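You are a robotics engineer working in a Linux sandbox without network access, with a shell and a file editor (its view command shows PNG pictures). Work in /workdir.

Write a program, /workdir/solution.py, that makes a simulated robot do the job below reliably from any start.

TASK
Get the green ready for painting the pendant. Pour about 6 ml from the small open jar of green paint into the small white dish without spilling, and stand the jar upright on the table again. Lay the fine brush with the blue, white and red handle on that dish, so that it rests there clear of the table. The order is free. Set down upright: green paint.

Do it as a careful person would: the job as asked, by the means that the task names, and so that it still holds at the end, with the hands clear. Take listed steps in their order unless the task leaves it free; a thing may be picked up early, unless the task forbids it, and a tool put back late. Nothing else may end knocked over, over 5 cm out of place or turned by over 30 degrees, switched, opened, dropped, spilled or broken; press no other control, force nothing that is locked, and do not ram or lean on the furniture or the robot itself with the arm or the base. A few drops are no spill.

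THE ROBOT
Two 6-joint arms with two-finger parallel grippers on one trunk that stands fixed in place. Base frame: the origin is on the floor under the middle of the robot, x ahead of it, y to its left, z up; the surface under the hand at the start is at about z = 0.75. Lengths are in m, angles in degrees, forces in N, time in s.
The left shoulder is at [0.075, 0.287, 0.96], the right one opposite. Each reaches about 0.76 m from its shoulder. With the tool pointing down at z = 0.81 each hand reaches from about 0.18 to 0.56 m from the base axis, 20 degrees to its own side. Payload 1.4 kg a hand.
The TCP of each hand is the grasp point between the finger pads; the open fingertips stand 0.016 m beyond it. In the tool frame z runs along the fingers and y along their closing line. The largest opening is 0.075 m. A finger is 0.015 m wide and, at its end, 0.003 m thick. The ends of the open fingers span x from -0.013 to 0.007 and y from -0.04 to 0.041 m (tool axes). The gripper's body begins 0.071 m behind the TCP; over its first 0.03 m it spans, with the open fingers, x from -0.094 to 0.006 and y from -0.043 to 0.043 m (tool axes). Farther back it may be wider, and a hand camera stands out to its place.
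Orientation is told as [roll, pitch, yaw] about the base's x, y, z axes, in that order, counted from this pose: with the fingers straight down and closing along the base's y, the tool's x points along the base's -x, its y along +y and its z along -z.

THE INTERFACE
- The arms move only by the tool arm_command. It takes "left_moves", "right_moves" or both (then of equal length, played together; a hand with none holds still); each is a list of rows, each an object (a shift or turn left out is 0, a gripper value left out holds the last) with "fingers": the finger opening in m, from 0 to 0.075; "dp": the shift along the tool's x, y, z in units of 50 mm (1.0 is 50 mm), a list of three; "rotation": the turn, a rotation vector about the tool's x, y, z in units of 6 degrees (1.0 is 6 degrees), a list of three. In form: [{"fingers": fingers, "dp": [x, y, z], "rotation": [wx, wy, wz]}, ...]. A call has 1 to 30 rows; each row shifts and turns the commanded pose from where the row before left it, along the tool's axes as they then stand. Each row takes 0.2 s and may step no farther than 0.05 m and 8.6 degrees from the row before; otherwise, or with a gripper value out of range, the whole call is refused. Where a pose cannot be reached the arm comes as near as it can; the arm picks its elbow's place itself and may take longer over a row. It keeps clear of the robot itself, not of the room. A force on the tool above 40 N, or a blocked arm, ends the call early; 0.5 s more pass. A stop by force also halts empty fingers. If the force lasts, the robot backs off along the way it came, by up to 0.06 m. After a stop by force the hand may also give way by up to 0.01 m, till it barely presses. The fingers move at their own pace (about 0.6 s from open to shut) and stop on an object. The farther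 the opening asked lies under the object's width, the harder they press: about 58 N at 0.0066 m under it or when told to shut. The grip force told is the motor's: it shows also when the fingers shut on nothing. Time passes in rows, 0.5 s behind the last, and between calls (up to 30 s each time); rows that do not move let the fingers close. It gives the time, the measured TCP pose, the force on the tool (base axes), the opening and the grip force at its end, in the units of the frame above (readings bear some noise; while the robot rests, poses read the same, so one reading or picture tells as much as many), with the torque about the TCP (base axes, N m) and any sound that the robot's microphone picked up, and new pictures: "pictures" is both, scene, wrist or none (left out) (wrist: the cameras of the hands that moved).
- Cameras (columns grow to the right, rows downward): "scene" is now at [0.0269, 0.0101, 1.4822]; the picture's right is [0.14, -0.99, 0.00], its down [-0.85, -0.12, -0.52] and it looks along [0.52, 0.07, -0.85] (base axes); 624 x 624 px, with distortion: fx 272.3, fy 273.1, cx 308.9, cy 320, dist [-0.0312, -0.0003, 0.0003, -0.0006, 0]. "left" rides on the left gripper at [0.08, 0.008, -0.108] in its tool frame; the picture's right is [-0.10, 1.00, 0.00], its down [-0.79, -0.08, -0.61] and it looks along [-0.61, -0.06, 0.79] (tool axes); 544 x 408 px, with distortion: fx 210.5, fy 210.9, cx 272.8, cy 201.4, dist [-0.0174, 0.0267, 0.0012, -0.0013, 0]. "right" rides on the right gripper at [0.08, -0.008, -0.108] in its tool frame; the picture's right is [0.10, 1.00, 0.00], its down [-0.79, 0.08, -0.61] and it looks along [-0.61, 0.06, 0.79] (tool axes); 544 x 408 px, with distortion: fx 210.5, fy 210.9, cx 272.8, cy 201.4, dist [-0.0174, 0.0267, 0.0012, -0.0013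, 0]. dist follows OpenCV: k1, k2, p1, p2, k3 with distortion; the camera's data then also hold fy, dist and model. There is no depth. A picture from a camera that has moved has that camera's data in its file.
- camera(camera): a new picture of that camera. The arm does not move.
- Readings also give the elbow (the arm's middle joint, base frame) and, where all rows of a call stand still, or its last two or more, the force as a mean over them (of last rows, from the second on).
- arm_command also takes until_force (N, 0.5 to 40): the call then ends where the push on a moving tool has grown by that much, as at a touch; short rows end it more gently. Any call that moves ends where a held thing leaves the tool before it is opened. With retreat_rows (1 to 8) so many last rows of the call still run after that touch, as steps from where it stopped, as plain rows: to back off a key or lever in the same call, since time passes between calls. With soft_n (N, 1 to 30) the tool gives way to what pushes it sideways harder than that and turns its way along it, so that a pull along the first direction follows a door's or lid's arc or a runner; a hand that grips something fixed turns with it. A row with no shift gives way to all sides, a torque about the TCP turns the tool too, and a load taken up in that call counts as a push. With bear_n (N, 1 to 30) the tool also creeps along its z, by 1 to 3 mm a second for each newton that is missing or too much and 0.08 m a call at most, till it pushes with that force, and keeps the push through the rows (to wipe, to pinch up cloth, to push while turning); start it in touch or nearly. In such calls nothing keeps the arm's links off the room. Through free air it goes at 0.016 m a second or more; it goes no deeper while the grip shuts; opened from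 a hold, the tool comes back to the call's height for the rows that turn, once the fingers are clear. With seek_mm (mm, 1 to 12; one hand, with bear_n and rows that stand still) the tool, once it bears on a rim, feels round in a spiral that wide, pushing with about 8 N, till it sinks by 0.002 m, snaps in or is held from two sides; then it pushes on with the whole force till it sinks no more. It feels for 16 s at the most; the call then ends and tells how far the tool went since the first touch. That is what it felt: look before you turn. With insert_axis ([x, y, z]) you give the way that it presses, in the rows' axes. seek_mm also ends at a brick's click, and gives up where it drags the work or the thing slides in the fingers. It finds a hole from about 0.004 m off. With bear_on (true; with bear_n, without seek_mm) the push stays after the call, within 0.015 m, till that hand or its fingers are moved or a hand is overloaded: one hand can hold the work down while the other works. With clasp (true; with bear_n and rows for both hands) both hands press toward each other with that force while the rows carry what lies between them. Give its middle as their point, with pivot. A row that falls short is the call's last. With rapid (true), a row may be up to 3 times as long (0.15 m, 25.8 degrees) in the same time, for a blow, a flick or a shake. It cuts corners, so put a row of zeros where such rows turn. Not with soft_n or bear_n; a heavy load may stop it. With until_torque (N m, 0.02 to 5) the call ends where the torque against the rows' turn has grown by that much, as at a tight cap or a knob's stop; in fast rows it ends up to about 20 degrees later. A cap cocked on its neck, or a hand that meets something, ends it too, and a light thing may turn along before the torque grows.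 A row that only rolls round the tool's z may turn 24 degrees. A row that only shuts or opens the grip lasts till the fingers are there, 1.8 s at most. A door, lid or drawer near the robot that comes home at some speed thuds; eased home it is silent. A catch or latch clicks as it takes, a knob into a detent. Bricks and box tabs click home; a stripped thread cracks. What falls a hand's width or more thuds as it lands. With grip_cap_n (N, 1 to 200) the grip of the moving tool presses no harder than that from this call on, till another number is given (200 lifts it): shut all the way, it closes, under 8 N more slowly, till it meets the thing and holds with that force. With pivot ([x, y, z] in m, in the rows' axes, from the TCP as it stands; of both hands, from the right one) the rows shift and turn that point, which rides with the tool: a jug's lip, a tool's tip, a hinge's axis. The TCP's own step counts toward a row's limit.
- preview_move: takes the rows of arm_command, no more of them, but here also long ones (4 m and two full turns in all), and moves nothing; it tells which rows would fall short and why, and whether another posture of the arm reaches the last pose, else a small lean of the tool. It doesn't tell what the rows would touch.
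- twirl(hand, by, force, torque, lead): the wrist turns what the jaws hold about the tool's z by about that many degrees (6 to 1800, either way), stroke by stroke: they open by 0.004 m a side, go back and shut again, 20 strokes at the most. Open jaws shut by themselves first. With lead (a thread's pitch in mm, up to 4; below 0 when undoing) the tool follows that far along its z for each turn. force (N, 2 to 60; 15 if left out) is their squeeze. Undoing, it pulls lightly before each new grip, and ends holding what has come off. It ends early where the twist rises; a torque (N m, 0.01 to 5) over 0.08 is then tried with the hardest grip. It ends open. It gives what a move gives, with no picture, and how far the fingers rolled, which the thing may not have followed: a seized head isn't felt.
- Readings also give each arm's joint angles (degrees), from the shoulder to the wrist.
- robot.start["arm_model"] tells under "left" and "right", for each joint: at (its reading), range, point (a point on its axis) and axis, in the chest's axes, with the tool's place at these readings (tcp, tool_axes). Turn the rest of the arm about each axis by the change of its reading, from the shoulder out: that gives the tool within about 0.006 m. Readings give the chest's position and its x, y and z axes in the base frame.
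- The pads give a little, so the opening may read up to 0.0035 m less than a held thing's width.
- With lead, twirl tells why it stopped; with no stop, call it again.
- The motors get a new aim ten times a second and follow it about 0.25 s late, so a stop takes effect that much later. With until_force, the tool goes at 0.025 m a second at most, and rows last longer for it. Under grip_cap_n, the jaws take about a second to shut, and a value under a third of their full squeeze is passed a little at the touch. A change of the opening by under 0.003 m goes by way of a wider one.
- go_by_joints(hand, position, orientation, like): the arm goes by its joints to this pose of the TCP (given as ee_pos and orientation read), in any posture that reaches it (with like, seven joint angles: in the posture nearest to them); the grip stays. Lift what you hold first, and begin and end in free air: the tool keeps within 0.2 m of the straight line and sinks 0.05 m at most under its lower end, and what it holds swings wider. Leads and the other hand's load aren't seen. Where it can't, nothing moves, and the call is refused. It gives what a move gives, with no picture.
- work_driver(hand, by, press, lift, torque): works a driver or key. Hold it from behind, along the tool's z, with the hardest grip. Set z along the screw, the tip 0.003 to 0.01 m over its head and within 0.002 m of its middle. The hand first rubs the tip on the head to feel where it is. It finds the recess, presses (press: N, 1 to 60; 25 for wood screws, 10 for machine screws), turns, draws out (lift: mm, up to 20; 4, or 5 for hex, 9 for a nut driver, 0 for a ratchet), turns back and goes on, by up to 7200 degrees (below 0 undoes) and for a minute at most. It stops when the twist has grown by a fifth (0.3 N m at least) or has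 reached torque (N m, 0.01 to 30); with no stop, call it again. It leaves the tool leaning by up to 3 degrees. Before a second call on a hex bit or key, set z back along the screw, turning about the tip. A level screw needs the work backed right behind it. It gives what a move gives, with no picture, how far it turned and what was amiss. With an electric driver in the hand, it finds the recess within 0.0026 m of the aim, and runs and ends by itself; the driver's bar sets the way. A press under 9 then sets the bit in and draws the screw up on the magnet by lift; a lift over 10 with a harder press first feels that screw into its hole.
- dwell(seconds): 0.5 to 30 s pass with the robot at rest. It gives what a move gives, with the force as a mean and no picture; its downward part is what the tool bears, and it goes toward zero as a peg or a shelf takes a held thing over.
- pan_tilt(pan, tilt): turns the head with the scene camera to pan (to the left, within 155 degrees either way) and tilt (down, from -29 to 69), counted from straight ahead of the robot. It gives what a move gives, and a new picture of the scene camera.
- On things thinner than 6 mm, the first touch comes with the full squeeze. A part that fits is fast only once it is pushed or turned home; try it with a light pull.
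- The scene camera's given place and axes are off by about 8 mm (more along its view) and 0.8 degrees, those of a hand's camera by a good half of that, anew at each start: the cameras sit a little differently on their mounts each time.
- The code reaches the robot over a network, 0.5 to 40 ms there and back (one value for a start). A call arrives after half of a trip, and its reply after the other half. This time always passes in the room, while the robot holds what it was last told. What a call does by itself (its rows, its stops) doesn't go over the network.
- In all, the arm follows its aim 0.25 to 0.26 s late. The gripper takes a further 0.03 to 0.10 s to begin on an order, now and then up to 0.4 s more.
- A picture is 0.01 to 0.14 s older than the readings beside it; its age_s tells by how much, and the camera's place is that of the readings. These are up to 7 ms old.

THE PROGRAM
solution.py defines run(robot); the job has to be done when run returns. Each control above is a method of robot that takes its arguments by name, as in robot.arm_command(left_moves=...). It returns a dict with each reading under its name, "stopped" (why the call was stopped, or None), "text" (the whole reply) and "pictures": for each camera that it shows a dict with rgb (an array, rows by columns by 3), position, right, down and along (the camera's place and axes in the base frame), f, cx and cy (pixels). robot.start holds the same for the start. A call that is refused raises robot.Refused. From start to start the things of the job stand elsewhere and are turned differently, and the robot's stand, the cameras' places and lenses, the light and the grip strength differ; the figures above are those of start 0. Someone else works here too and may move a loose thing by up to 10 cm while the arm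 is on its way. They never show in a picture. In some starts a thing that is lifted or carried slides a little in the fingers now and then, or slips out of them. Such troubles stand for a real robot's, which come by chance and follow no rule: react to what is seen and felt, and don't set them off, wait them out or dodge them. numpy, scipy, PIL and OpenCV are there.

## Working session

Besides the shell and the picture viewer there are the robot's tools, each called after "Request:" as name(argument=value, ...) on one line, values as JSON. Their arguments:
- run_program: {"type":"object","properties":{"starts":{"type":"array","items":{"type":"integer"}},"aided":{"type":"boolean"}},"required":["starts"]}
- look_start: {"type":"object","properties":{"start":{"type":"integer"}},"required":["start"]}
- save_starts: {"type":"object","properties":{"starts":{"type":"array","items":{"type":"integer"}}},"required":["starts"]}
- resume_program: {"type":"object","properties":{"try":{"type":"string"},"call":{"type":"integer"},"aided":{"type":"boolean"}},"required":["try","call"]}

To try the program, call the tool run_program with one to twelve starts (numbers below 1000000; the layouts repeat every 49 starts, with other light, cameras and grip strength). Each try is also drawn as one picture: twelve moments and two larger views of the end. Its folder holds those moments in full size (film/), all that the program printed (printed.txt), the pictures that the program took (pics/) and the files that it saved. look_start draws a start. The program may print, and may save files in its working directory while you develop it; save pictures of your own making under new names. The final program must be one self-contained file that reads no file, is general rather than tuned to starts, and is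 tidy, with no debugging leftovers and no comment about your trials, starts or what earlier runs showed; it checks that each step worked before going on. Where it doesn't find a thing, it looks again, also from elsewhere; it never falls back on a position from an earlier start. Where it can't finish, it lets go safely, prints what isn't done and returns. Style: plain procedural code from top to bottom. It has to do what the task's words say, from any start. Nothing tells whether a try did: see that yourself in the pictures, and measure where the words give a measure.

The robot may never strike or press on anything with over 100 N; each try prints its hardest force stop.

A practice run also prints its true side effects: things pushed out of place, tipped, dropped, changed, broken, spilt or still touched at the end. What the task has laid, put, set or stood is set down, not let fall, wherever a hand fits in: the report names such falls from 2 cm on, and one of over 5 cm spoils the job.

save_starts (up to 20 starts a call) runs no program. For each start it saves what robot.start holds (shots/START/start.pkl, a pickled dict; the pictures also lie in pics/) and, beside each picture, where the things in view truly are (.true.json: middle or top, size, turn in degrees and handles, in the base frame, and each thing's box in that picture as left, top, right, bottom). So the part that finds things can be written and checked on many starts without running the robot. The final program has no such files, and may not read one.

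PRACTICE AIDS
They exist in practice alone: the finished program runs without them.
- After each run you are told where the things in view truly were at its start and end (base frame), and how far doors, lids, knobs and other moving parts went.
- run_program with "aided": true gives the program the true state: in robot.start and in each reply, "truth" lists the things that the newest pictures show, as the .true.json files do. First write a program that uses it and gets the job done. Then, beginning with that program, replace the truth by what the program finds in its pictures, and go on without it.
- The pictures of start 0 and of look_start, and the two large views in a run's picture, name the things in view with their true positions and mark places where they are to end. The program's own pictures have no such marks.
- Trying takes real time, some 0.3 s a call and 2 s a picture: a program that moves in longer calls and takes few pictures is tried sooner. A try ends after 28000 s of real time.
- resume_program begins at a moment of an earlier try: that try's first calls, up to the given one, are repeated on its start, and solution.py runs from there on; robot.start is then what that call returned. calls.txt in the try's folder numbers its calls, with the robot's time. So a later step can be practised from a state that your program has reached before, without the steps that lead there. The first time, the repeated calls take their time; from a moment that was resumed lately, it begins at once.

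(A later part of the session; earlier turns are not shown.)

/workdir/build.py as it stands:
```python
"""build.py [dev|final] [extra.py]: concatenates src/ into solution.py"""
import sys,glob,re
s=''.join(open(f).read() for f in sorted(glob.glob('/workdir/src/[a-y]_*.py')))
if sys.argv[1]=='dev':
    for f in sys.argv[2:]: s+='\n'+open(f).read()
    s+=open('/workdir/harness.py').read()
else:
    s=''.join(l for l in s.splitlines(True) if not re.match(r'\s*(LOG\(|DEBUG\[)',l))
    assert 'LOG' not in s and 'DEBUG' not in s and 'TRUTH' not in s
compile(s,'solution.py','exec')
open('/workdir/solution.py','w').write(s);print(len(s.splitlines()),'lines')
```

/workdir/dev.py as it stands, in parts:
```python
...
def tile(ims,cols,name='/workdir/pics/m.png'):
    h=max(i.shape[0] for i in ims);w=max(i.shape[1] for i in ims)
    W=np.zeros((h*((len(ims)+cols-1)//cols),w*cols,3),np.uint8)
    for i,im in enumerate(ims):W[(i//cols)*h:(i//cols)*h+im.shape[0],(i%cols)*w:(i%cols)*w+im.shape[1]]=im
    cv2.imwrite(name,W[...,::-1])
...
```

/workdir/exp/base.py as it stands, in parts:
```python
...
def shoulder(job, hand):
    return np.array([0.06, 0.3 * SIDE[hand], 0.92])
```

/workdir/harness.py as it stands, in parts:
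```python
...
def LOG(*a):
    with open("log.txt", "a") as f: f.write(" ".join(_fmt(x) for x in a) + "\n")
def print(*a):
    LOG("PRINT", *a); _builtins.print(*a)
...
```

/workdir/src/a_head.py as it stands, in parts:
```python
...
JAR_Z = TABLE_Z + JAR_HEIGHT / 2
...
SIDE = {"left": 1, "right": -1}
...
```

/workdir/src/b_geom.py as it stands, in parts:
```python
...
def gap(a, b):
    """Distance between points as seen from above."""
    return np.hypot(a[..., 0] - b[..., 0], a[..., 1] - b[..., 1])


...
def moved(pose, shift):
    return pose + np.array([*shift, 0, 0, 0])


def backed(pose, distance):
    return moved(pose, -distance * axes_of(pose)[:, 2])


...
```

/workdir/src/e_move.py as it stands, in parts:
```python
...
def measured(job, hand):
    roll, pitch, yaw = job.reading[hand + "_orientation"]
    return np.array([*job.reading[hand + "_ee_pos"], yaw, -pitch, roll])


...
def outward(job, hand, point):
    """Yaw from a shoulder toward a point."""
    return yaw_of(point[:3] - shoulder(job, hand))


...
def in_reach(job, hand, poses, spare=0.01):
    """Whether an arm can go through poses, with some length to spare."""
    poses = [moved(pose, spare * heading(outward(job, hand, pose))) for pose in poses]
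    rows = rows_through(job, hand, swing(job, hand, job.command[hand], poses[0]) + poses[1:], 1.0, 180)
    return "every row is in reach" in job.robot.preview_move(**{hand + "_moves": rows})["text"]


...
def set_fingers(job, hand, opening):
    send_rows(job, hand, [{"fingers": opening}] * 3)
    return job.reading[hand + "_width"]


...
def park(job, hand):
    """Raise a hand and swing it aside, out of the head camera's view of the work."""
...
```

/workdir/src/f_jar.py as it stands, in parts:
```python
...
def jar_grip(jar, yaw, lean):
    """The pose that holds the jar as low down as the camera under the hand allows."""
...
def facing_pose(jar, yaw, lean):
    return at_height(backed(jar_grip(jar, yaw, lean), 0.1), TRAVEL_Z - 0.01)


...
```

Request:
run_program(starts=[39,40,41,42,43,44,45,46,47,48], aided=false)

```text
start 39: the program ran to its end; ended at 281 s after 411 calls; force stops 0; side effects: none; picture: runs/040_start39/film.png
truly, at the start (base frame, m): green paint jar middle [0.661, -0.118, 0.768], turned -111.0 degrees; mixing dish middle [0.577, 0.096, 0.763], turned 129.0 degrees; work table top [0.765, 0.0, 0.75], turned -90.0 degrees; fine paint brush middle [0.44, -0.043, 0.753], turned -73.0 degrees; flat paint brush middle [0.505, 0.335, 0.754], turned -98.0 degrees; sponge middle [0.53, -0.5, 0.766]; wooden liner brush middle [0.515, -0.345, 0.753], turned 103.0 degrees; resin brush middle [0.538, 0.335, 0.753], turned -94.0 degrees; half-painted pendant middle [0.55, -0.002, 0.751], turned -90.0 degrees; cotton bud middle [0.585, -0.36, 0.752], turned 70.0 degrees; cotton bud middle [0.608, -0.385, 0.752], turned 81.0 degrees; necklace middle [0.622, -0.462, 0.752], turned -90.0 degrees
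truly, at the end (base frame, m): green paint jar middle [0.58, 0.217, 0.768], turned -78.0 degrees; mixing dish middle [0.577, 0.096, 0.763], turned 130.0 degrees; work table top [0.765, 0.0, 0.75], turned -90.0 degrees; fine paint brush middle [0.576, 0.092, 0.778], turned -62.0 degrees; flat paint brush middle [0.505, 0.335, 0.754], turned -98.0 degrees; sponge middle [0.53, -0.5, 0.766]; resin brush middle [0.538, 0.335, 0.753], turned -94.0 degrees; wooden liner brush middle [0.515, -0.345, 0.753], turned 103.0 degrees; yellow pendant middle [0.58, 0.56, 0.805], turned -90.0 degrees; banding wheel middle [0.58, 0.56, 0.798], turned to -0.0 degrees (shut 0.0, open 360.0); pencil middle [0.48, 0.62, 0.754], turned -86.0 degrees; banding wheel base middle [0.58, 0.56, 0.768], turned -90.0 degrees; cotton bud middle [0.585, -0.36, 0.752], turned 70.0 degrees; cotton bud middle [0.608, -0.385, 0.752], turned 81.0 degrees; necklace middle [0.622, -0.462, 0.752], turned -90.0 degrees; blue paint jar lid middle [0.625, -0.275, 0.785], turned -80.0 degrees
truly, parts that move: banding wheel turns from 0 (shut) to 360 (open) degrees: -0 at the start, -0 to -0 on the way, -0 at the end

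start 40: the program ran to its end; ended at 174 s after 179 calls; force stops 0; side effects: none; picture: runs/040_start40/film.png
truly, at the start (base frame, m): green paint jar middle [0.595, -0.045, 0.768], turned -44.0 degrees; mixing dish middle [0.339, 0.159, 0.763], turned -93.0 degrees; work table top [0.665, 0.0, 0.75], turned -90.0 degrees; fine paint brush middle [0.416, -0.141, 0.753], turned -96.0 degrees; flat paint brush middle [0.405, 0.335, 0.754], turned -98.0 degrees; resin brush middle [0.438, 0.335, 0.753], turned -94.0 degrees; half-painted pendant middle [0.45, -0.001, 0.751], turned -90.0 degrees; green paint jar lid middle [0.502, -0.097, 0.755], turned -90.0 degrees; orange paint jar lid middle [0.664, 0.203, 0.785], turned -124.0 degrees; yellow paint jar lid middle [0.655, 0.128, 0.785], turned -68.0 degrees; blue paint jar lid middle [0.525, -0.275, 0.785], turned -80.0 degrees; wooden liner brush middle [0.415, -0.345, 0.753], turned 103.0 degrees; orange paint jar middle [0.664, 0.203, 0.768], turned -124.0 degrees; yellow paint jar middle [0.655, 0.128, 0.768], turned -68.0 degrees; square pendant blank middle [0.6, 0.41, 0.752], turned -84.0 degrees; blue paint jar middle [0.525, -0.275, 0.768], turned -80.0 degrees
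truly, at the end (base frame, m): green paint jar middle [0.476, 0.086, 0.768], turned 15.0 degrees; mixing dish middle [0.338, 0.159, 0.763], turned -96.0 degrees; work table top [0.665, 0.0, 0.75], turned -90.0 degrees; fine paint brush middle [0.347, 0.157, 0.778], turned -39.0 degrees; sponge middle [0.43, -0.5, 0.766]; yellow pendant middle [0.48, 0.56, 0.805], turned -90.0 degrees; wooden liner brush middle [0.415, -0.345, 0.753], turned 103.0 degrees; flat paint brush middle [0.405, 0.335, 0.754], turned -98.0 degrees; banding wheel middle [0.48, 0.56, 0.798], turned to -0.0 degrees (shut 0.0, open 360.0); resin brush middle [0.438, 0.335, 0.753], turned -94.0 degrees; cotton bud middle [0.485, -0.36, 0.752], turned 70.0 degrees; cotton bud middle [0.508, -0.385, 0.752], turned 81.0 degrees; banding wheel base middle [0.48, 0.56, 0.768], turned -90.0 degrees; necklace middle [0.522, -0.462, 0.752], turned -90.0 degrees; pencil middle [0.38, 0.62, 0.754], turned -86.0 degrees; blue paint jar lid middle [0.525, -0.275, 0.785], turned -80.0 degrees
truly, parts that move: banding wheel turns from 0 (shut) to 360 (open) degrees: -0 at the start, -0 to -0 on the way, -0 at the end

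start 41: the program ran to its end; ended at 176 s after 194 calls; force stops 0; side effects: none; picture: runs/040_start41/film.png
truly, at the start (base frame, m): green paint jar middle [0.588, -0.238, 0.768], turned -20.0 degrees; mixing dish middle [0.423, 0.087, 0.763], turned 164.0 degrees; work table top [0.765, -0.05, 0.75], turned -90.0 degrees; fine paint brush middle [0.443, -0.092, 0.753], turned 134.0 degrees; flat paint brush middle [0.505, 0.285, 0.754], turned -98.0 degrees; wooden liner brush middle [0.515, -0.395, 0.753], turned 103.0 degrees; sponge middle [0.53, -0.55, 0.766]; resin brush middle [0.538, 0.285, 0.753], turned -94.0 degrees; half-painted pendant middle [0.55, -0.052, 0.751], turned -90.0 degrees; cotton bud middle [0.585, -0.41, 0.752], turned 70.0 degrees; cotton bud middle [0.608, -0.435, 0.752], turned 81.0 degrees; necklace middle [0.622, -0.512, 0.752], turned -90.0 degrees; blue paint jar lid middle [0.625, -0.325, 0.785], turned -80.0 degrees; blue paint jar middle [0.625, -0.325, 0.768], turned -80.0 degrees
truly, at the end (base frame, m): green paint jar middle [0.475, -0.033, 0.768], turned 35.0 degrees; mixing dish middle [0.423, 0.087, 0.763], turned 162.0 degrees; work table top [0.765, -0.05, 0.75], turned -90.0 degrees; fine paint brush middle [0.42, 0.09, 0.778], turned 147.0 degrees; wooden liner brush middle [0.515, -0.395, 0.753], turned 103.0 degrees; pencil middle [0.48, 0.57, 0.754], turned -86.0 degrees; yellow pendant middle [0.58, 0.51, 0.805], turned -90.0 degrees; banding wheel middle [0.58, 0.51, 0.798], turned to -0.0 degrees (shut 0.0, open 360.0); sponge middle [0.53, -0.55, 0.766]; flat paint brush middle [0.505, 0.285, 0.754], turned -98.0 degrees; banding wheel base middle [0.58, 0.51, 0.768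], turned -90.0 degrees; resin brush middle [0.538, 0.285, 0.753], turned -94.0 degrees; cotton bud middle [0.585, -0.41, 0.752], turned 70.0 degrees; cotton bud middle [0.608, -0.435, 0.752], turned 81.0 degrees; blue paint jar lid middle [0.625, -0.325, 0.785], turned -80.0 degrees; necklace middle [0.622, -0.512, 0.752], turned -90.0 degrees
truly, parts that move: banding wheel turns from 0 (shut) to 360 (open) degrees: -0 at the start, -0 to -0 on the way, -0 at the end

start 42: the program ran to its end; ended at 182 s after 748 calls; force stops 0; side effects: none; picture: runs/040_start42/film.png
truly, at the start (base frame, m): green paint jar middle [0.313, -0.371, 0.768], turned 81.0 degrees; mixing dish middle [0.225, -0.134, 0.763], turned -159.0 degrees; fine paint brush middle [0.204, -0.344, 0.753], turned 46.0 degrees; green paint jar lid middle [0.357, -0.424, 0.755], turned -135.0 degrees; half-painted pendant middle [0.388, -0.319, 0.751], turned -135.0 degrees; blue paint jar lid middle [0.248, -0.566, 0.785], turned -125.0 degrees; blue paint jar middle [0.248, -0.566, 0.768], turned -125.0 degrees; red and white earring middle [0.37, -0.545, 0.751], turned 77.0 degrees; wooden liner brush middle [0.12, -0.537, 0.753], turned 58.0 degrees; cotton bud middle [0.159, -0.597, 0.752], turned 25.0 degrees; red and green earring middle [0.362, -0.611, 0.751], turned -115.0 degrees; cotton bud middle [0.158, -0.631, 0.752], turned 36.0 degrees; daisy pendant middle [0.481, -0.559, 0.751], turned -160.0 degrees; white paint jar lid middle [0.585, -0.436, 0.785], turned -143.0 degrees; water glass middle [0.237, -0.682, 0.787], turned -135.0 degrees; white paint jar middle [0.585, -0.436, 0.768], turned -143.0 degrees
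truly, at the end (base frame, m): green paint jar middle [0.313, -0.371, 0.768], turned 81.0 degrees; mixing dish middle [0.226, -0.135, 0.763], turned -162.0 degrees; work table top [0.541, -0.47, 0.75], turned -135.0 degrees; fine paint brush middle [0.226, -0.148, 0.778], turned 77.0 degrees; green paint jar lid middle [0.357, -0.424, 0.755], turned -135.0 degrees; blue paint jar lid middle [0.248, -0.566, 0.785], turned -125.0 degrees; half-painted pendant middle [0.388, -0.319, 0.751], turned -135.0 degrees; red and white earring middle [0.37, -0.545, 0.751], turned 77.0 degrees; blue paint jar middle [0.248, -0.566, 0.768], turned -125.0 degrees; red and green earring middle [0.362, -0.611, 0.751], turned -115.0 degrees; daisy pendant middle [0.481, -0.559, 0.751], turned -160.0 degrees; white paint jar lid middle [0.585, -0.436, 0.785], turned -143.0 degrees; white paint jar middle [0.585, -0.436, 0.768], turned -143.0 degrees; wooden bangle middle [0.398, -0.663, 0.758], turned -135.0 degrees; yellow paint jar lid middle [0.624, -0.373, 0.785], turned -113.0 degrees; water glass middle [0.237, -0.682, 0.787], turned -135.0 degrees
Setback: the right arm does not reach so far
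Setback: the right arm does not reach so far
Setback: the right arm does not reach so far
Setback: the right arm does not reach so far
Setback: the right arm does not reach so far
Setback: the right arm does not reach so far
Setback: the right arm does not reach so far
Not done: pouring the paint

start 43: the program ran to its end; ended at 169 s after 203 calls; force stops 0; side effects: none; picture: runs/040_start43/film.png
truly, at the start (base frame, m): green paint jar middle [0.632, -0.057, 0.768], turned 84.0 degrees; mixing dish middle [0.465, 0.178, 0.763], turned 116.0 degrees; work table top [0.715, 0.0, 0.75], turned -90.0 degrees; fine paint brush middle [0.309, -0.161, 0.753], turned -63.0 degrees; flat paint brush middle [0.455, 0.335, 0.754], turned -98.0 degrees; resin brush middle [0.488, 0.335, 0.753], turned -94.0 degrees; half-painted pendant middle [0.5, -0.001, 0.751], turned -90.0 degrees; green paint jar lid middle [0.552, -0.097, 0.755], turned -90.0 degrees; wooden liner brush middle [0.465, -0.345, 0.753], turned 103.0 degrees; blue paint jar lid middle [0.575, -0.275, 0.785], turned -80.0 degrees; blue paint jar middle [0.575, -0.275, 0.768], turned -80.0 degrees; cotton bud middle [0.535, -0.36, 0.752], turned 70.0 degrees; red and white earring middle [0.647, -0.174, 0.751], turned 122.0 degrees; yellow pendant middle [0.53, 0.56, 0.805], turned -90.0 degrees; cotton bud middle [0.558, -0.385, 0.752], turned 81.0 degrees; banding wheel middle [0.53, 0.56, 0.798], turned to -0.0 degrees (shut 0.0, open 360.0)
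truly, at the end (base frame, m): green paint jar middle [0.556, 0.068, 0.768], turned 126.0 degrees; mixing dish middle [0.465, 0.177, 0.763], turned 120.0 degrees; work table top [0.715, 0.0, 0.75], turned -90.0 degrees; fine paint brush middle [0.469, 0.172, 0.778], turned -52.0 degrees; flat paint brush middle [0.455, 0.335, 0.754], turned -98.0 degrees; sponge middle [0.48, -0.5, 0.766]; yellow pendant middle [0.53, 0.56, 0.805], turned -90.0 degrees; banding wheel middle [0.53, 0.56, 0.798], turned to -0.0 degrees (shut 0.0, open 360.0); resin brush middle [0.488, 0.335, 0.753], turned -94.0 degrees; wooden liner brush middle [0.465, -0.345, 0.753], turned 103.0 degrees; pencil middle [0.43, 0.62, 0.754], turned -86.0 degrees; banding wheel base middle [0.53, 0.56, 0.768], turned -90.0 degrees; cotton bud middle [0.535, -0.36, 0.752], turned 70.0 degrees; cotton bud middle [0.558, -0.385, 0.752], turned 81.0 degrees; necklace middle [0.572, -0.462, 0.752], turned -90.0 degrees; blue paint jar lid middle [0.575, -0.275, 0.785], turned -80.0 degrees
truly, parts that move: banding wheel turns from 0 (shut) to 360 (open) degrees: -0 at the start, -0 to -0 on the way, -0 at the end

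start 44: the program ran to its end; ended at 190 s after 176 calls; force stops 0; side effects: none; picture: runs/040_start44/film.png
truly, at the start (base frame, m): green paint jar middle [0.479, -0.064, 0.768], turned -137.0 degrees; mixing dish middle [0.341, 0.113, 0.763], turned 1.0 degrees; work table top [0.765, 0.0, 0.75], turned -90.0 degrees; fine paint brush middle [0.368, -0.154, 0.753], turned -9.0 degrees; sponge middle [0.53, -0.5, 0.766]; wooden liner brush middle [0.515, -0.345, 0.753], turned 103.0 degrees; flat paint brush middle [0.505, 0.335, 0.754], turned -98.0 degrees; resin brush middle [0.538, 0.335, 0.753], turned -94.0 degrees; cotton bud middle [0.585, -0.36, 0.752], turned 70.0 degrees; cotton bud middle [0.608, -0.385, 0.752], turned 81.0 degrees; necklace middle [0.622, -0.462, 0.752], turned -90.0 degrees; half-painted pendant middle [0.55, -0.002, 0.751], turned -90.0 degrees; blue paint jar lid middle [0.625, -0.275, 0.785], turned -80.0 degrees
truly, at the end (base frame, m): green paint jar middle [0.468, 0.026, 0.768], turned -95.0 degrees; mixing dish middle [0.341, 0.112, 0.763], turned 3.0 degrees; work table top [0.765, 0.0, 0.75], turned -90.0 degrees; fine paint brush middle [0.344, 0.113, 0.778], turned -18.0 degrees; flat paint brush middle [0.505, 0.335, 0.754], turned -98.0 degrees; sponge middle [0.53, -0.5, 0.766]; resin brush middle [0.538, 0.335, 0.753], turned -94.0 degrees; yellow pendant middle [0.58, 0.56, 0.805], turned -90.0 degrees; wooden liner brush middle [0.515, -0.345, 0.753], turned 103.0 degrees; banding wheel middle [0.58, 0.56, 0.798], turned to -0.0 degrees (shut 0.0, open 360.0); pencil middle [0.48, 0.62, 0.754], turned -86.0 degrees; banding wheel base middle [0.58, 0.56, 0.768], turned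 -90.0 degrees; cotton bud middle [0.585, -0.36, 0.752], turned 70.0 degrees; cotton bud middle [0.608, -0.385, 0.752], turned 81.0 degrees; necklace middle [0.622, -0.462, 0.752], turned -90.0 degrees; blue paint jar lid middle [0.625, -0.275, 0.785], turned -80.0 degrees
truly, parts that move: banding wheel turns from 0 (shut) to 360 (open) degrees: -0 at the start, -0 to -0 on the way, -0 at the end

start 45: the program ran to its end; ended at 188 s after 197 calls; force stops 0; side effects: none; picture: runs/040_start45/film.png
truly, at the start (base frame, m): green paint jar middle [0.436, -0.086, 0.768], turned -36.0 degrees; mixing dish middle [0.41, 0.159, 0.763], turned -142.0 degrees; work table top [0.715, 0.0, 0.75], turned -90.0 degrees; fine paint brush middle [0.227, 0.006, 0.753], turned 64.0 degrees; flat paint brush middle [0.455, 0.335, 0.754], turned -98.0 degrees; resin brush middle [0.488, 0.335, 0.753], turned -94.0 degrees; wooden liner brush middle [0.465, -0.345, 0.753], turned 103.0 degrees; sponge middle [0.48, -0.5, 0.766]; cotton bud middle [0.535, -0.36, 0.752], turned 70.0 degrees; cotton bud middle [0.558, -0.385, 0.752], turned 81.0 degrees; necklace middle [0.572, -0.462, 0.752], turned -90.0 degrees; blue paint jar lid middle [0.575, -0.275, 0.785], turned -80.0 degrees; blue paint jar middle [0.575, -0.275, 0.768], turned -80.0 degrees; half-painted pendant middle [0.5, -0.001, 0.751], turned -90.0 degrees; yellow pendant middle [0.53, 0.56, 0.805], turned -90.0 degrees; banding wheel middle [0.53, 0.56, 0.798], turned to -0.0 degrees (shut 0.0, open 360.0)
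truly, at the end (base frame, m): green paint jar middle [0.425, 0.017, 0.768], turned -29.0 degrees; mixing dish middle [0.41, 0.159, 0.763], turned -142.0 degrees; work table top [0.715, 0.0, 0.75], turned -90.0 degrees; fine paint brush middle [0.408, 0.166, 0.778], turned 98.0 degrees; sponge middle [0.48, -0.5, 0.766]; wooden liner brush middle [0.465, -0.345, 0.753], turned 103.0 degrees; flat paint brush middle [0.455, 0.335, 0.754], turned -98.0 degrees; yellow pendant middle [0.53, 0.56, 0.805], turned -90.0 degrees; banding wheel middle [0.53, 0.56, 0.798], turned to -0.0 degrees (shut 0.0, open 360.0); resin brush middle [0.488, 0.335, 0.753], turned -94.0 degrees; cotton bud middle [0.535, -0.36, 0.752], turned 70.0 degrees; pencil middle [0.43, 0.62, 0.754], turned -86.0 degrees; cotton bud middle [0.558, -0.385, 0.752], turned 81.0 degrees; banding wheel base middle [0.53, 0.56, 0.768], turned -90.0 degrees; necklace middle [0.572, -0.462, 0.752], turned -90.0 degrees; blue paint jar lid middle [0.575, -0.275, 0.785], turned -80.0 degrees
truly, parts that move: banding wheel turns from 0 (shut) to 360 (open) degrees: -0 at the start, -0 to -0 on the way, -0 at the end
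Setback: the brush is not where it was expected

start 46: the program ran to its end; ended at 168 s after 189 calls; force stops 0; side effects: none; picture: runs/040_start46/film.png
truly, at the start (base frame, m): green paint jar middle [0.602, -0.109, 0.768], turned -145.0 degrees; mixing dish middle [0.447, 0.128, 0.763], turned -161.0 degrees; work table top [0.865, -0.05, 0.75], turned -90.0 degrees; fine paint brush middle [0.395, -0.038, 0.753], turned 27.0 degrees; flat paint brush middle [0.605, 0.285, 0.754], turned -98.0 degrees; resin brush middle [0.638, 0.285, 0.753], turned -94.0 degrees; half-painted pendant middle [0.65, -0.052, 0.751], turned -90.0 degrees
truly, at the end (base frame, m): green paint jar middle [0.511, -0.007, 0.768], turned -130.0 degrees; mixing dish middle [0.447, 0.128, 0.763], turned -161.0 degrees; work table top [0.865, -0.05, 0.75], turned -90.0 degrees; fine paint brush middle [0.45, 0.128, 0.778], turned 37.0 degrees; pencil middle [0.58, 0.57, 0.754], turned -86.0 degrees; wooden liner brush middle [0.615, -0.395, 0.753], turned 103.0 degrees; sponge middle [0.63, -0.55, 0.766]; flat paint brush middle [0.605, 0.285, 0.754], turned -98.0 degrees; yellow pendant middle [0.68, 0.51, 0.805], turned -90.0 degrees; banding wheel middle [0.68, 0.51, 0.798], turned to -0.0 degrees (shut 0.0, open 360.0); resin brush middle [0.638, 0.285, 0.753], turned -94.0 degrees; banding wheel base middle [0.68, 0.51, 0.768], turned -90.0 degrees; cotton bud middle [0.685, -0.41, 0.752], turned 70.0 degrees
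truly, parts that move: banding wheel turns from 0 (shut) to 360 (open) degrees: -0 at the start, -0 to -0 on the way, -0 at the end

start 47: the program ran to its end; ended at 213 s after 237 calls; force stops 0; side effects: none; picture: runs/040_start47/film.png
truly, at the start (base frame, m): green paint jar middle [0.672, -0.046, 0.768], turned 138.0 degrees; mixing dish middle [0.348, 0.095, 0.763], turned 150.0 degrees; work table top [0.715, 0.0, 0.75], turned -90.0 degrees; fine paint brush middle [0.403, -0.162, 0.753], turned -126.0 degrees; half-painted pendant middle [0.5, -0.001, 0.751], turned -90.0 degrees; green paint jar lid middle [0.552, -0.097, 0.755], turned -90.0 degrees; flat paint brush middle [0.455, 0.335, 0.754], turned -98.0 degrees; wooden liner brush middle [0.465, -0.345, 0.753], turned 103.0 degrees; blue paint jar lid middle [0.575, -0.275, 0.785], turned -80.0 degrees; resin brush middle [0.488, 0.335, 0.753], turned -94.0 degrees; blue paint jar middle [0.575, -0.275, 0.768], turned -80.0 degrees; cotton bud middle [0.535, -0.36, 0.752], turned 70.0 degrees; red and white earring middle [0.647, -0.174, 0.751], turned 122.0 degrees; cotton bud middle [0.558, -0.385, 0.752], turned 81.0 degrees; yellow paint jar lid middle [0.705, 0.128, 0.785], turned -68.0 degrees; yellow paint jar middle [0.705, 0.128, 0.768], turned -68.0 degrees
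truly, at the end (base frame, m): green paint jar middle [0.49, 0.068, 0.768], turned 124.0 degrees; mixing dish middle [0.348, 0.095, 0.763], turned 150.0 degrees; work table top [0.715, 0.0, 0.75], turned -90.0 degrees; fine paint brush middle [0.356, 0.093, 0.778], turned -36.0 degrees; sponge middle [0.48, -0.5, 0.766]; flat paint brush middle [0.455, 0.335, 0.754], turned -98.0 degrees; wooden liner brush middle [0.465, -0.345, 0.753], turned 103.0 degrees; yellow pendant middle [0.53, 0.56, 0.805], turned -90.0 degrees; banding wheel middle [0.53, 0.56, 0.798], turned to -0.0 degrees (shut 0.0, open 360.0); resin brush middle [0.488, 0.335, 0.753], turned -94.0 degrees; pencil middle [0.43, 0.62, 0.754], turned -86.0 degrees; cotton bud middle [0.535, -0.36, 0.752], turned 70.0 degrees; banding wheel base middle [0.53, 0.56, 0.768], turned -90.0 degrees; cotton bud middle [0.558, -0.385, 0.752], turned 81.0 degrees; necklace middle [0.572, -0.462, 0.752], turned -90.0 degrees; blue paint jar lid middle [0.575, -0.275, 0.785], turned -80.0 degrees
truly, parts that move: banding wheel turns from 0 (shut) to 360 (open) degrees: -0 at the start, -0 to -0 on the way, -0 at the end

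start 48: the program ran to its end; ended at 274 s after 469 calls; force stops 0; side effects: jar green tipped; spilled 4 ml or g; something was spilt; picture: runs/040_start48/film.png
truly, at the start (base frame, m): green paint jar middle [0.63, 0.192, 0.768], turned -102.0 degrees; mixing dish middle [0.371, -0.014, 0.763], turned -67.0 degrees; work table top [0.718, 0.294, 0.75], turned -45.0 degrees; fine paint brush middle [0.506, -0.188, 0.753], turned -28.0 degrees; flat paint brush middle [0.297, 0.347, 0.754], turned -53.0 degrees; resin brush middle [0.32, 0.37, 0.753], turned -49.0 degrees; half-painted pendant middle [0.567, 0.141, 0.751], turned -45.0 degrees; orange paint jar lid middle [0.573, 0.437, 0.785], turned -79.0 degrees; yellow paint jar lid middle [0.62, 0.377, 0.785], turned -23.0 degrees; orange paint jar middle [0.573, 0.437, 0.768], turned -79.0 degrees; yellow paint jar middle [0.62, 0.377, 0.768], turned -23.0 degrees; square pendant blank middle [0.382, 0.538, 0.752], turned -39.0 degrees; green paint jar lid middle [0.671, 0.11, 0.755], turned -45.0 degrees; white paint jar lid middle [0.684, 0.338, 0.785], turned -53.0 degrees; banding wheel middle [0.191, 0.559, 0.798], turned to -0.0 degrees (shut 0.0, open 360.0); brush pot middle [0.53, 0.531, 0.797], turned -45.0 degrees
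truly, at the end (base frame, m): green paint jar middle [0.673, 0.159, 0.764], turned -143.0 degrees; mixing dish middle [0.371, -0.014, 0.763], turned -67.0 degrees; work table top [0.718, 0.294, 0.75], turned -45.0 degrees; fine paint brush middle [0.372, -0.012, 0.778], turned 13.0 degrees; resin brush middle [0.32, 0.37, 0.753], turned -49.0 degrees; flat paint brush middle [0.297, 0.347, 0.754], turned -53.0 degrees; yellow pendant middle [0.191, 0.559, 0.805], turned -45.0 degrees; square pendant blank middle [0.382, 0.538, 0.752], turned -39.0 degrees; banding wheel middle [0.191, 0.559, 0.798], turned to -0.0 degrees (shut 0.0, open 360.0); brush pot middle [0.53, 0.531, 0.797], turned -45.0 degrees; banding wheel base middle [0.191, 0.559, 0.768], turned -45.0 degrees; square pendant blank middle [0.435, 0.605, 0.752], turned -54.0 degrees; orange paint jar lid middle [0.573, 0.437, 0.785], turned -79.0 degrees; round pendant blank middle [0.339, 0.651, 0.751], turned -30.0 degrees; orange paint jar middle [0.573, 0.437, 0.768], turned -79.0 degrees; yellow paint jar lid middle [0.62, 0.377, 0.785], turned -23.0 degrees
truly, parts that move: banding wheel turns from 0 (shut) to 360 (open) degrees: -0 at the start, -0 to -0 on the way, -0 at the end
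Setback: the jar has left the fingers
Setback: the jar is not standing where it was expected
Setback: the jar is not standing where it was expected
Setback: the jar is not standing where it was expected
Setback: the jar is not standing where it was expected
Setback: the jar is not standing where it was expected
Setback: the jar is not standing where it was expected
Not done: pouring the paint
Setback: the jar is not standing where it was expected
Setback: the jar is not standing where it was expected
Setback: the jar is not standing where it was expected
Setback: the jar is not standing where it was expected
Setback: the jar is not standing where it was expected
Setback: the jar is not standing where it was expected
Setback: the jar is not standing where it was expected
Not done: standing the jar upright
```

```bash
cd /workdir
ls runs/040_start48 runs/040_start48/pics | head -60 | tr '\n' ' '; echo; grep -v preview runs/040_start48/calls.txt | head -24 | cut -c1-200; python - <<'E'
import json,glob
for f in sorted(glob.glob('/workdir/shots/*/pics/000_scene.true.json')):
    T={t['name']:t for t in json.load(open(f))['things']}
    if 'work table' not in T or T['work table']['yaw']!=-90: print(f,T.get('work table'))
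E
```

```text
runs/040_start48: calls.txt film film.png pics printed.txt solution.py  runs/040_start48/pics: 000_left.json 000_left.png 000_right.json 000_right.png 000_scene.json 000_scene.png 002_left.json 002_left.png 005_right.json 005_right.png 006_scene.json 006_scene.png 033_left.json 033_left.png 043_left.json 043_left.png 048_left.json 048_left.png 052_left.json 052_left.png 058_left.json 058_left.png 066_scene.json 066_scene.png 093_left.json 093_left.png 098_scene.json 098_scene.png 125_left.json 125_left.png 130_scene.json 130_scene.png 158_left.json 158_left.png 163_scene.json 163_scene.png 191_left.json 191_left.png 205_left.json 205_left.png 211_scene.json 211_scene.png 237_left.json 237_left.png 243_scene.json 243_scene.png 269_left.json 269_left.png 272_scene.json 272_scene.png 290_left.json 
1 2.2 s arm_command
2 2.9 s arm_command
3 5.4 s arm_command
4 6.2 s arm_command
5 7.5 s pan_tilt
29 9.3 s arm_command
30 12.6 s arm_command
31 13.3 s arm_command
40 16.4 s arm_command
41 17.1 s arm_command
44 20.6 s arm_command
45 21.3 s arm_command
48 22.4 s arm_command
49 23.1 s arm_command
51 24.7 s arm_command
53 27.2 s arm_command
54 27.9 s arm_command
56 29.9 s arm_command
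57 32.1 s arm_command
58 33.4 s arm_command
59 36.5 s arm_command
60 37.6 s arm_command
61 38.6 s pan_tilt
85 40.3 s arm_command
```

View /workdir/runs/040_start48/film.png

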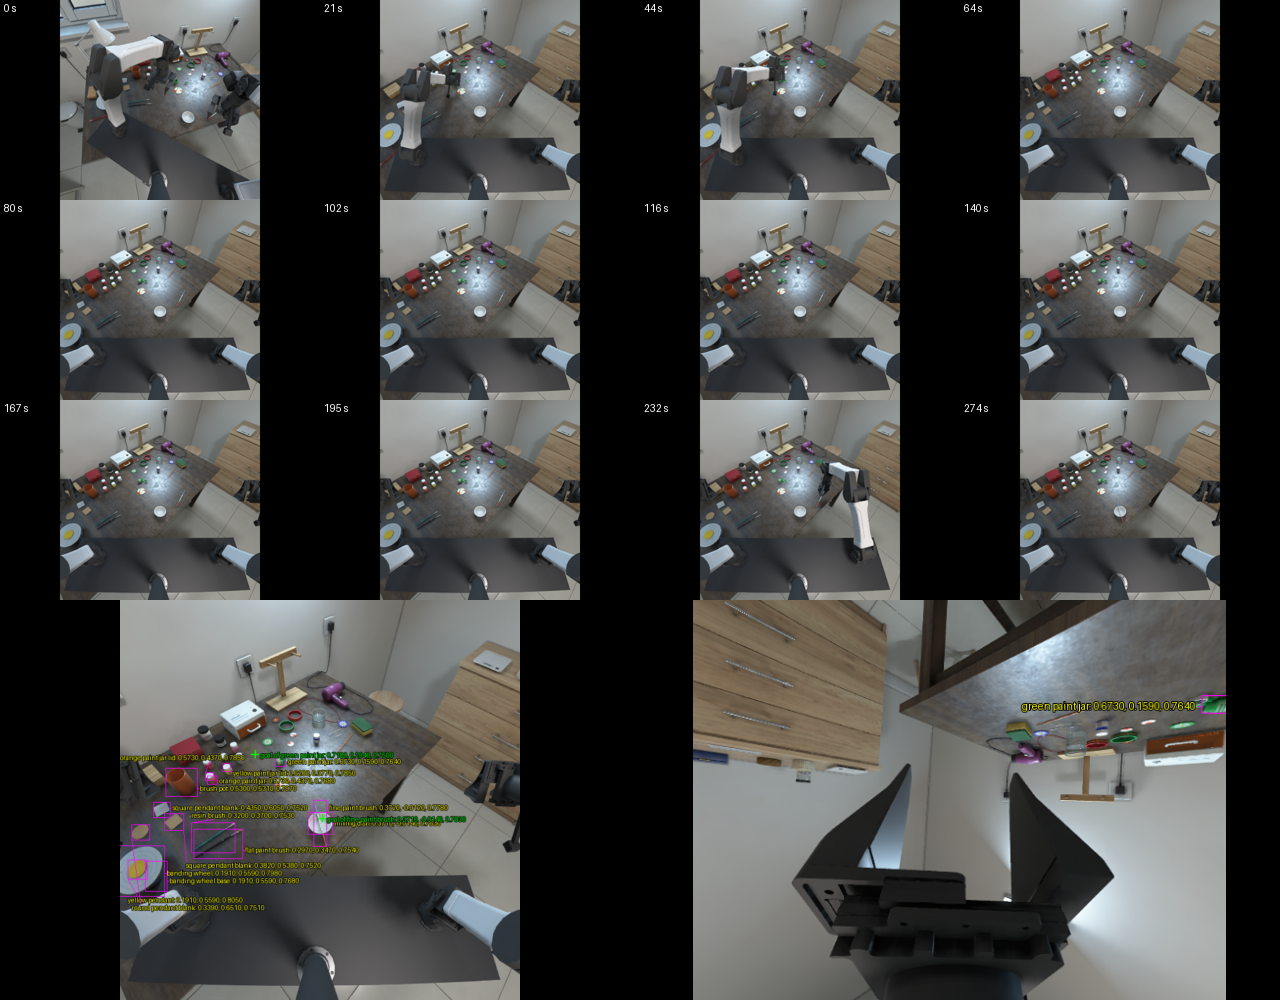

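```bash
cd /workdir && python - <<'E'
exec(open('/workdir/dev.py').read())
ims=[cv2.imread(f'runs/040_start48/pics/{n}_left.png')[::-1,::-1,::-1][90:370,100:440] for n in ('048','052','058','093')]
tile(ims,4)
E
python build.py dev
```

```text
1209 lines
```

View /workdir/pics/m.png

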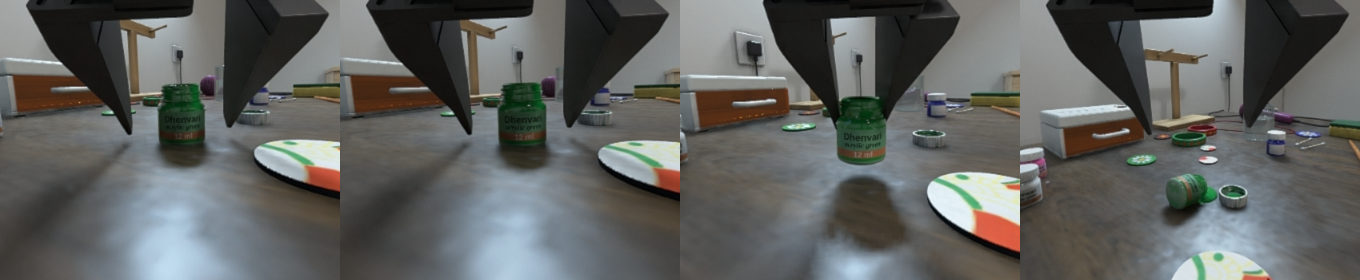

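Request:
run_program(starts=[48,42], aided=true)

```text
start 48: the program ran to its end; ended at 170 s after 163 calls; force stops 0; side effects: none; picture: runs/041_start48/film.png
truly, at the start (base frame, m): green paint jar middle [0.63, 0.192, 0.768], turned -102.0 degrees; mixing dish middle [0.371, -0.014, 0.763], turned -67.0 degrees; work table top [0.718, 0.294, 0.75], turned -45.0 degrees; fine paint brush middle [0.506, -0.188, 0.753], turned -28.0 degrees; flat paint brush middle [0.297, 0.347, 0.754], turned -53.0 degrees; resin brush middle [0.32, 0.37, 0.753], turned -49.0 degrees; half-painted pendant middle [0.567, 0.141, 0.751], turned -45.0 degrees; orange paint jar lid middle [0.573, 0.437, 0.785], turned -79.0 degrees; yellow paint jar lid middle [0.62, 0.377, 0.785], turned -23.0 degrees; orange paint jar middle [0.573, 0.437, 0.768], turned -79.0 degrees; yellow paint jar middle [0.62, 0.377, 0.768], turned -23.0 degrees; square pendant blank middle [0.382, 0.538, 0.752], turned -39.0 degrees; green paint jar lid middle [0.671, 0.11, 0.755], turned -45.0 degrees; white paint jar lid middle [0.684, 0.338, 0.785], turned -53.0 degrees; banding wheel middle [0.191, 0.559, 0.798], turned to -0.0 degrees (shut 0.0, open 360.0); brush pot middle [0.53, 0.531, 0.797], turned -45.0 degrees
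truly, at the end (base frame, m): green paint jar middle [0.474, 0.08, 0.768], turned -119.0 degrees; mixing dish middle [0.371, -0.014, 0.763], turned -67.0 degrees; work table top [0.718, 0.294, 0.75], turned -45.0 degrees; fine paint brush middle [0.372, -0.01, 0.778], turned 13.0 degrees; resin brush middle [0.32, 0.37, 0.753], turned -49.0 degrees; flat paint brush middle [0.297, 0.347, 0.754], turned -53.0 degrees; yellow pendant middle [0.191, 0.559, 0.805], turned -45.0 degrees; square pendant blank middle [0.382, 0.538, 0.752], turned -39.0 degrees; banding wheel middle [0.191, 0.559, 0.798], turned to -0.0 degrees (shut 0.0, open 360.0); brush pot middle [0.53, 0.531, 0.797], turned -45.0 degrees; banding wheel base middle [0.191, 0.559, 0.768], turned -45.0 degrees; square pendant blank middle [0.435, 0.605, 0.752], turned -54.0 degrees; orange paint jar lid middle [0.573, 0.437, 0.785], turned -79.0 degrees; round pendant blank middle [0.339, 0.651, 0.751], turned -30.0 degrees; orange paint jar middle [0.573, 0.437, 0.768], turned -79.0 degrees; yellow paint jar lid middle [0.62, 0.377, 0.785], turned -23.0 degrees
truly, parts that move: banding wheel turns from 0 (shut) to 360 (open) degrees: -0 at the start, -0 to -0 on the way, -0 at the end

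start 42: the program ran to its end; ended at 184 s after 742 calls; force stops 0; side effects: none; picture: runs/041_start42/film.png
truly, at the start (base frame, m): green paint jar middle [0.313, -0.371, 0.768], turned 81.0 degrees; mixing dish middle [0.225, -0.134, 0.763], turned -159.0 degrees; fine paint brush middle [0.204, -0.344, 0.753], turned 46.0 degrees; green paint jar lid middle [0.357, -0.424, 0.755], turned -135.0 degrees; half-painted pendant middle [0.388, -0.319, 0.751], turned -135.0 degrees; blue paint jar lid middle [0.248, -0.566, 0.785], turned -125.0 degrees; blue paint jar middle [0.248, -0.566, 0.768], turned -125.0 degrees; red and white earring middle [0.37, -0.545, 0.751], turned 77.0 degrees; wooden liner brush middle [0.12, -0.537, 0.753], turned 58.0 degrees; cotton bud middle [0.159, -0.597, 0.752], turned 25.0 degrees; red and green earring middle [0.362, -0.611, 0.751], turned -115.0 degrees; cotton bud middle [0.158, -0.631, 0.752], turned 36.0 degrees; daisy pendant middle [0.481, -0.559, 0.751], turned -160.0 degrees; white paint jar lid middle [0.585, -0.436, 0.785], turned -143.0 degrees; water glass middle [0.237, -0.682, 0.787], turned -135.0 degrees; white paint jar middle [0.585, -0.436, 0.768], turned -143.0 degrees
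truly, at the end (base frame, m): green paint jar middle [0.313, -0.371, 0.768], turned 81.0 degrees; mixing dish middle [0.226, -0.135, 0.763], turned -161.0 degrees; work table top [0.541, -0.47, 0.75], turned -135.0 degrees; fine paint brush middle [0.221, -0.159, 0.778], turned 79.0 degrees; green paint jar lid middle [0.357, -0.424, 0.755], turned -135.0 degrees; blue paint jar lid middle [0.248, -0.566, 0.785], turned -125.0 degrees; half-painted pendant middle [0.388, -0.319, 0.751], turned -135.0 degrees; red and white earring middle [0.37, -0.545, 0.751], turned 77.0 degrees; blue paint jar middle [0.248, -0.566, 0.768], turned -125.0 degrees; red and green earring middle [0.362, -0.611, 0.751], turned -115.0 degrees; daisy pendant middle [0.481, -0.559, 0.751], turned -160.0 degrees; white paint jar lid middle [0.585, -0.436, 0.785], turned -143.0 degrees; white paint jar middle [0.585, -0.436, 0.768], turned -143.0 degrees; wooden bangle middle [0.398, -0.663, 0.758], turned -135.0 degrees; cotton bud middle [0.159, -0.597, 0.752], turned 25.0 degrees; water glass middle [0.237, -0.682, 0.787], turned -135.0 degrees
Setback: the right arm does not reach so far
Setback: the right arm does not reach so far
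Setback: the right arm does not reach so far
Setback: the right arm does not reach so far
Setback: the right arm does not reach so far
Setback: the right arm does not reach so far
Setback: the right arm does not reach so far
Not done: pouring the paint
```

```bash
cd /workdir
sed '/^PRINT/q' runs/041_start42/log.txt > /tmp/a.txt; grep -v " pv " /tmp/a.txt | tail -n +7 | grep -v "P 1 " | cut -c1-140; tail -16 /tmp/a.txt | head -2 | cut -c1-170;  grep "^grip\|^way" runs/041_start42/log.txt | sort | uniq -c | sort -rn | head; sed -n '/^brush in tool/,/^LAID/p' runs/041_start42/log.txt | grep -v " pv \|P 1 " | cut -c1-120
```

```text
   #5 picture scene
search_dish 0.8 [0.232 -0.124 0.776]
search_jar 0.9917 [0.322 -0.353 0.7685]
way right [70 35 0] [0.01 -0.015]
grip right -30 43 0.3
   #48 t=10.4 r 3 [0.3407 -0.4411 1.018] [0.3 -49.4 -0.2] F [1.8 -0.8 2.1] w 0.0648 0
   #49 t=12.7 r 9 [0.2699 -0.3087 0.8519] [0.1 -43.2 -42] F [0.1 -1.2 1.9] w 0.0648 0
fit_jar [0.3144 -0.3589 0.7844] 0.7485 truth [[0.313 -0.371 0.768] 81 0]
   #58 t=15.7 r 7 [0.2715 -0.3194 0.8461] [0.3 -44 -41.9] F [-1.7 3 3] w 0.0648 0.1 !! right hand out of reach, approached as far as the arm
fit_jar [0.3146 -0.363 0.7852] 0.6421 truth [[0.313 -0.371 0.768] 81 0]
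miss [0.0365 -0.0378 -0.039] 61
PRINT Setback: the right arm does not reach so far
      pv r right hand would fall short: row 1 (row 1: the arm would meet the robot's body; short by 0.068 m and 18.0 degrees; another posture of the arm reaches 
      pv r right hand would fall short: row 1 (row 1: the arm would meet the robot's body; short by 0.067 m and 18.0 degrees; another posture of the arm reaches 
      7 way right [70 35 0] [0.01 -0.015]
      3 grip right -30 43 0.3
      2 grip right -30 43 0.45
      1 grip right -30 43 0.6
      1 grip right -30 43 0.15
      1 grip right -30 43 0
      1 grip left 15 58 3.542
brush in tool [-0.0207 0.0003 0.0105] 2.7
   #713 t=151.5 r 3 [0.2034 -0.3433 0.7633] [0 11.7 40.5] F [-1.5 0.9 6.9] w 0.004 52.1
   #714 t=153.9 r 9 [0.2129 -0.3444 0.8351] [0.4 10.9 40.5] F [0.1 1.1 -5] w 0.0041 52
lay right 30 0 0.025
   #720 t=157.8 r 16 [0.2349 -0.1016 0.8358] [0.2 11.1 76] F [-1.4 -2.9 0.7] w 0.0041 52
search_dish 0.7695 [0.216 -0.108 0.776]
fit_dish [0.2147 -0.1072 0.7725] 0.8001 [0.2677 2.606] truth [[0.225 -0.134 0.763] -159 0]
   #722 t=160.1 r 5 [0.2068 -0.1267 0.8089] [0.6 12.4 76] F [1.8 1.7 -0.8] w 0.0041 51.8
search_dish 0.5532 [0.2167 -0.1112 0.7725]
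fit_dish [0.2131 -0.1108 0.7765] 0.6441 [2.501 2.307] truth [[0.225 -0.134 0.763] -159 0]
truth [[0.22 -0.151 0.794] 79 15]
   #724 t=161.7 r 1 [0.2102 -0.1232 0.8051] [0.1 11.1 75.8] F [-0.1 -0.4 1.6] w 0.0041 52.1
   #725 t=162.4 r 1 [0.2102 -0.124 0.8021] [0.1 11.2 75.7] F [-0.6 -1 2.6] w 0.0041 52.2
   #726 t=163.2 r 1 [0.2096 -0.124 0.7998] [0.1 11.4 75.8] F [0.2 0.4 2.7] w 0.0041 52.4
   #727 t=163.9 r 1 [0.2082 -0.126 0.7983] [0.1 11.7 75.9] F [1 0 2.4] w 0.0041 52.2
   #728 t=164.6 r 1 [0.208 -0.1278 0.7956] [0.2 12.3 75.9] F [-0.8 -1.1 2.6] w 0.0041 51.6
   #729 t=165.4 r 1 [0.2076 -0.1286 0.7941] [0.2 12.5 75.9] F [-0.7 -1.9 4.8] w 0.0041 52
   #730 t=166.1 r 1 [0.2078 -0.1285 0.7936] [0.2 12.4 75.9] F [0.3 0.5 6.4] w 0.0041 52.4
   #731 t=166.8 r 1 [0.2073 -0.1282 0.7932] [0.2 12.5 75.9] F [-1.4 -1.4 8.1] w 0.0041 51.9
   #732 t=167.6 r 1 [0.207 -0.1285 0.7936] [0.2 12.6 76] F [-1.4 -0.6 5.4] w 0.0041 52
brush over rim [-0.0017 -0.0002 0.0024]
   #733 t=168.9 r 3 [0.2102 -0.1239 0.7894] [-0.2 11.3 75.9] F [-0.8 -2 3.4] w 0.0122 0
   #734 t=170.2 r 3 [0.2098 -0.1239 0.788] [-0.3 11.1 75.9] F [0.6 -0.8 2.1] w 0.018 0
   #735 t=172.8 r 10 [0.2093 -0.1248 0.8385] [0.2 12.2 76.1] F [-0.2 -2.1 -1.9] w 0.018 0
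   #736 t=174.3 r 3 [0.2087 -0.1237 0.8395] [0.5 12.2 76] F [0.2 0.9 -0.9] w 0.0697 0
search_brush 0.8087 [0.2101 -0.1323 0.779] 255.7
truth [[0.221 -0.159 0.778] 79 1]
LAID [-0.0029 -0.0214 0.0025]
```

```bash
cd /workdir && cat exp/base.py | head -20; cat > exp/p7.py <<'E'
def run(robot):
    job = SimpleNamespace(robot=robot.r, reading=robot.start, command={}, camera_shift={}, held=None, seen={})
    for hand in SIDE:
        job.command[hand] = measured(job, hand)
    for hand in SIDE:
        park(job, hand)
    hand = "right"
    set_fingers(job, hand, 0.065)
    for p in ((0.313, -0.371), (0.29, -0.27), (0.26, -0.12)):
        jar = np.array([*p, JAR_Z]); out = outward(job, hand, jar)
        LOG("jar", jar, out, gap(jar, shoulder(job, hand)))
        for lean in (20, 28, 35, 43):
            s = ""
            for twist in range(-90, 91, 15):
                g = jar_grip(jar, out + twist, lean)
                k = 0
                for path in ([backed(g, 0.04), g], [backed(g, 0.06), g], [facing_pose(jar, out + twist, lean), backed(g, 0.06), g]):
                    if not in_reach(job, hand, [moved(q, [-0.015, 0, 0]) for q in path], 0): break
                    k += 1
                s += str(k)
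            LOG(lean, s)
E
python build.py dev exp/p7.py
```

```text
def newjob(robot):
    job = SimpleNamespace(robot=robot, reading=robot.dwell(seconds=0.5), command={}, camera_shift={}, held=None, poured=False,
                          seen={}, grid=level_grid(WORK_MIDDLE, WORK_HALF, 0.003), room=None)
    for hand in SIDE:
        job.command[hand], job.camera_shift[hand] = measured(job, hand), np.zeros(3)
    return job
def shoulder(job, hand):
    return np.array([0.06, 0.3 * SIDE[hand], 0.92])
1231 lines
```

Request:
run_program(starts=[42], aided=true)

```text
start 42: the program ran to its end; ended at 16 s after 320 calls; force stops 0; side effects: none; picture: runs/042_start42/film.png
truly, at the start (base frame, m): green paint jar middle [0.313, -0.371, 0.768], turned 81.0 degrees; mixing dish middle [0.225, -0.134, 0.763], turned -159.0 degrees; fine paint brush middle [0.204, -0.344, 0.753], turned 46.0 degrees; green paint jar lid middle [0.357, -0.424, 0.755], turned -135.0 degrees; half-painted pendant middle [0.388, -0.319, 0.751], turned -135.0 degrees; blue paint jar lid middle [0.248, -0.566, 0.785], turned -125.0 degrees; blue paint jar middle [0.248, -0.566, 0.768], turned -125.0 degrees; red and white earring middle [0.37, -0.545, 0.751], turned 77.0 degrees; wooden liner brush middle [0.12, -0.537, 0.753], turned 58.0 degrees; cotton bud middle [0.159, -0.597, 0.752], turned 25.0 degrees; red and green earring middle [0.362, -0.611, 0.751], turned -115.0 degrees; cotton bud middle [0.158, -0.631, 0.752], turned 36.0 degrees; daisy pendant middle [0.481, -0.559, 0.751], turned -160.0 degrees; white paint jar lid middle [0.585, -0.436, 0.785], turned -143.0 degrees; water glass middle [0.237, -0.682, 0.787], turned -135.0 degrees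; white paint jar middle [0.585, -0.436, 0.768], turned -143.0 degrees
truly, at the end (base frame, m): green paint jar middle [0.313, -0.371, 0.768], turned 81.0 degrees; mixing dish middle [0.225, -0.134, 0.763], turned -159.0 degrees; work table top [0.541, -0.47, 0.75], turned -135.0 degrees; fine paint brush middle [0.204, -0.344, 0.753], turned 46.0 degrees; green paint jar lid middle [0.357, -0.424, 0.755], turned -135.0 degrees; blue paint jar lid middle [0.248, -0.566, 0.785], turned -125.0 degrees; half-painted pendant middle [0.388, -0.319, 0.751], turned -135.0 degrees; red and white earring middle [0.37, -0.545, 0.751], turned 77.0 degrees; blue paint jar middle [0.248, -0.566, 0.768], turned -125.0 degrees; red and green earring middle [0.362, -0.611, 0.751], turned -115.0 degrees; daisy pendant middle [0.481, -0.559, 0.751], turned -160.0 degrees; white paint jar lid middle [0.585, -0.436, 0.785], turned -143.0 degrees; white paint jar middle [0.585, -0.436, 0.768], turned -143.0 degrees; wooden bangle middle [0.398, -0.663, 0.758], turned -135.0 degrees; water glass middle [0.237, -0.682, 0.787], turned -135.0 degrees; yellow paint jar lid middle [0.624, -0.373, 0.785], turned -113.0 degrees
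```

```bash
cd /workdir && cat runs/042_start42/log.txt | cut -c1-100
```

```text
jar [0.313 -0.371 0.7685] -15.68 0.2628
20 3333333333333
28 3333300003333
35 3333100003332
43 0333000003330
jar [0.29 -0.27 0.7685] 7.431 0.2319
20 3331000033333
28 3330000003333
35 2300000003332
43 0200000000320
jar [0.26 -0.12 0.7685] 41.99 0.2691
20 0000000333330
28 0000000033333
35 0000000033333
43 0000000033331
END calls 0 clock 0 real 42.68
```

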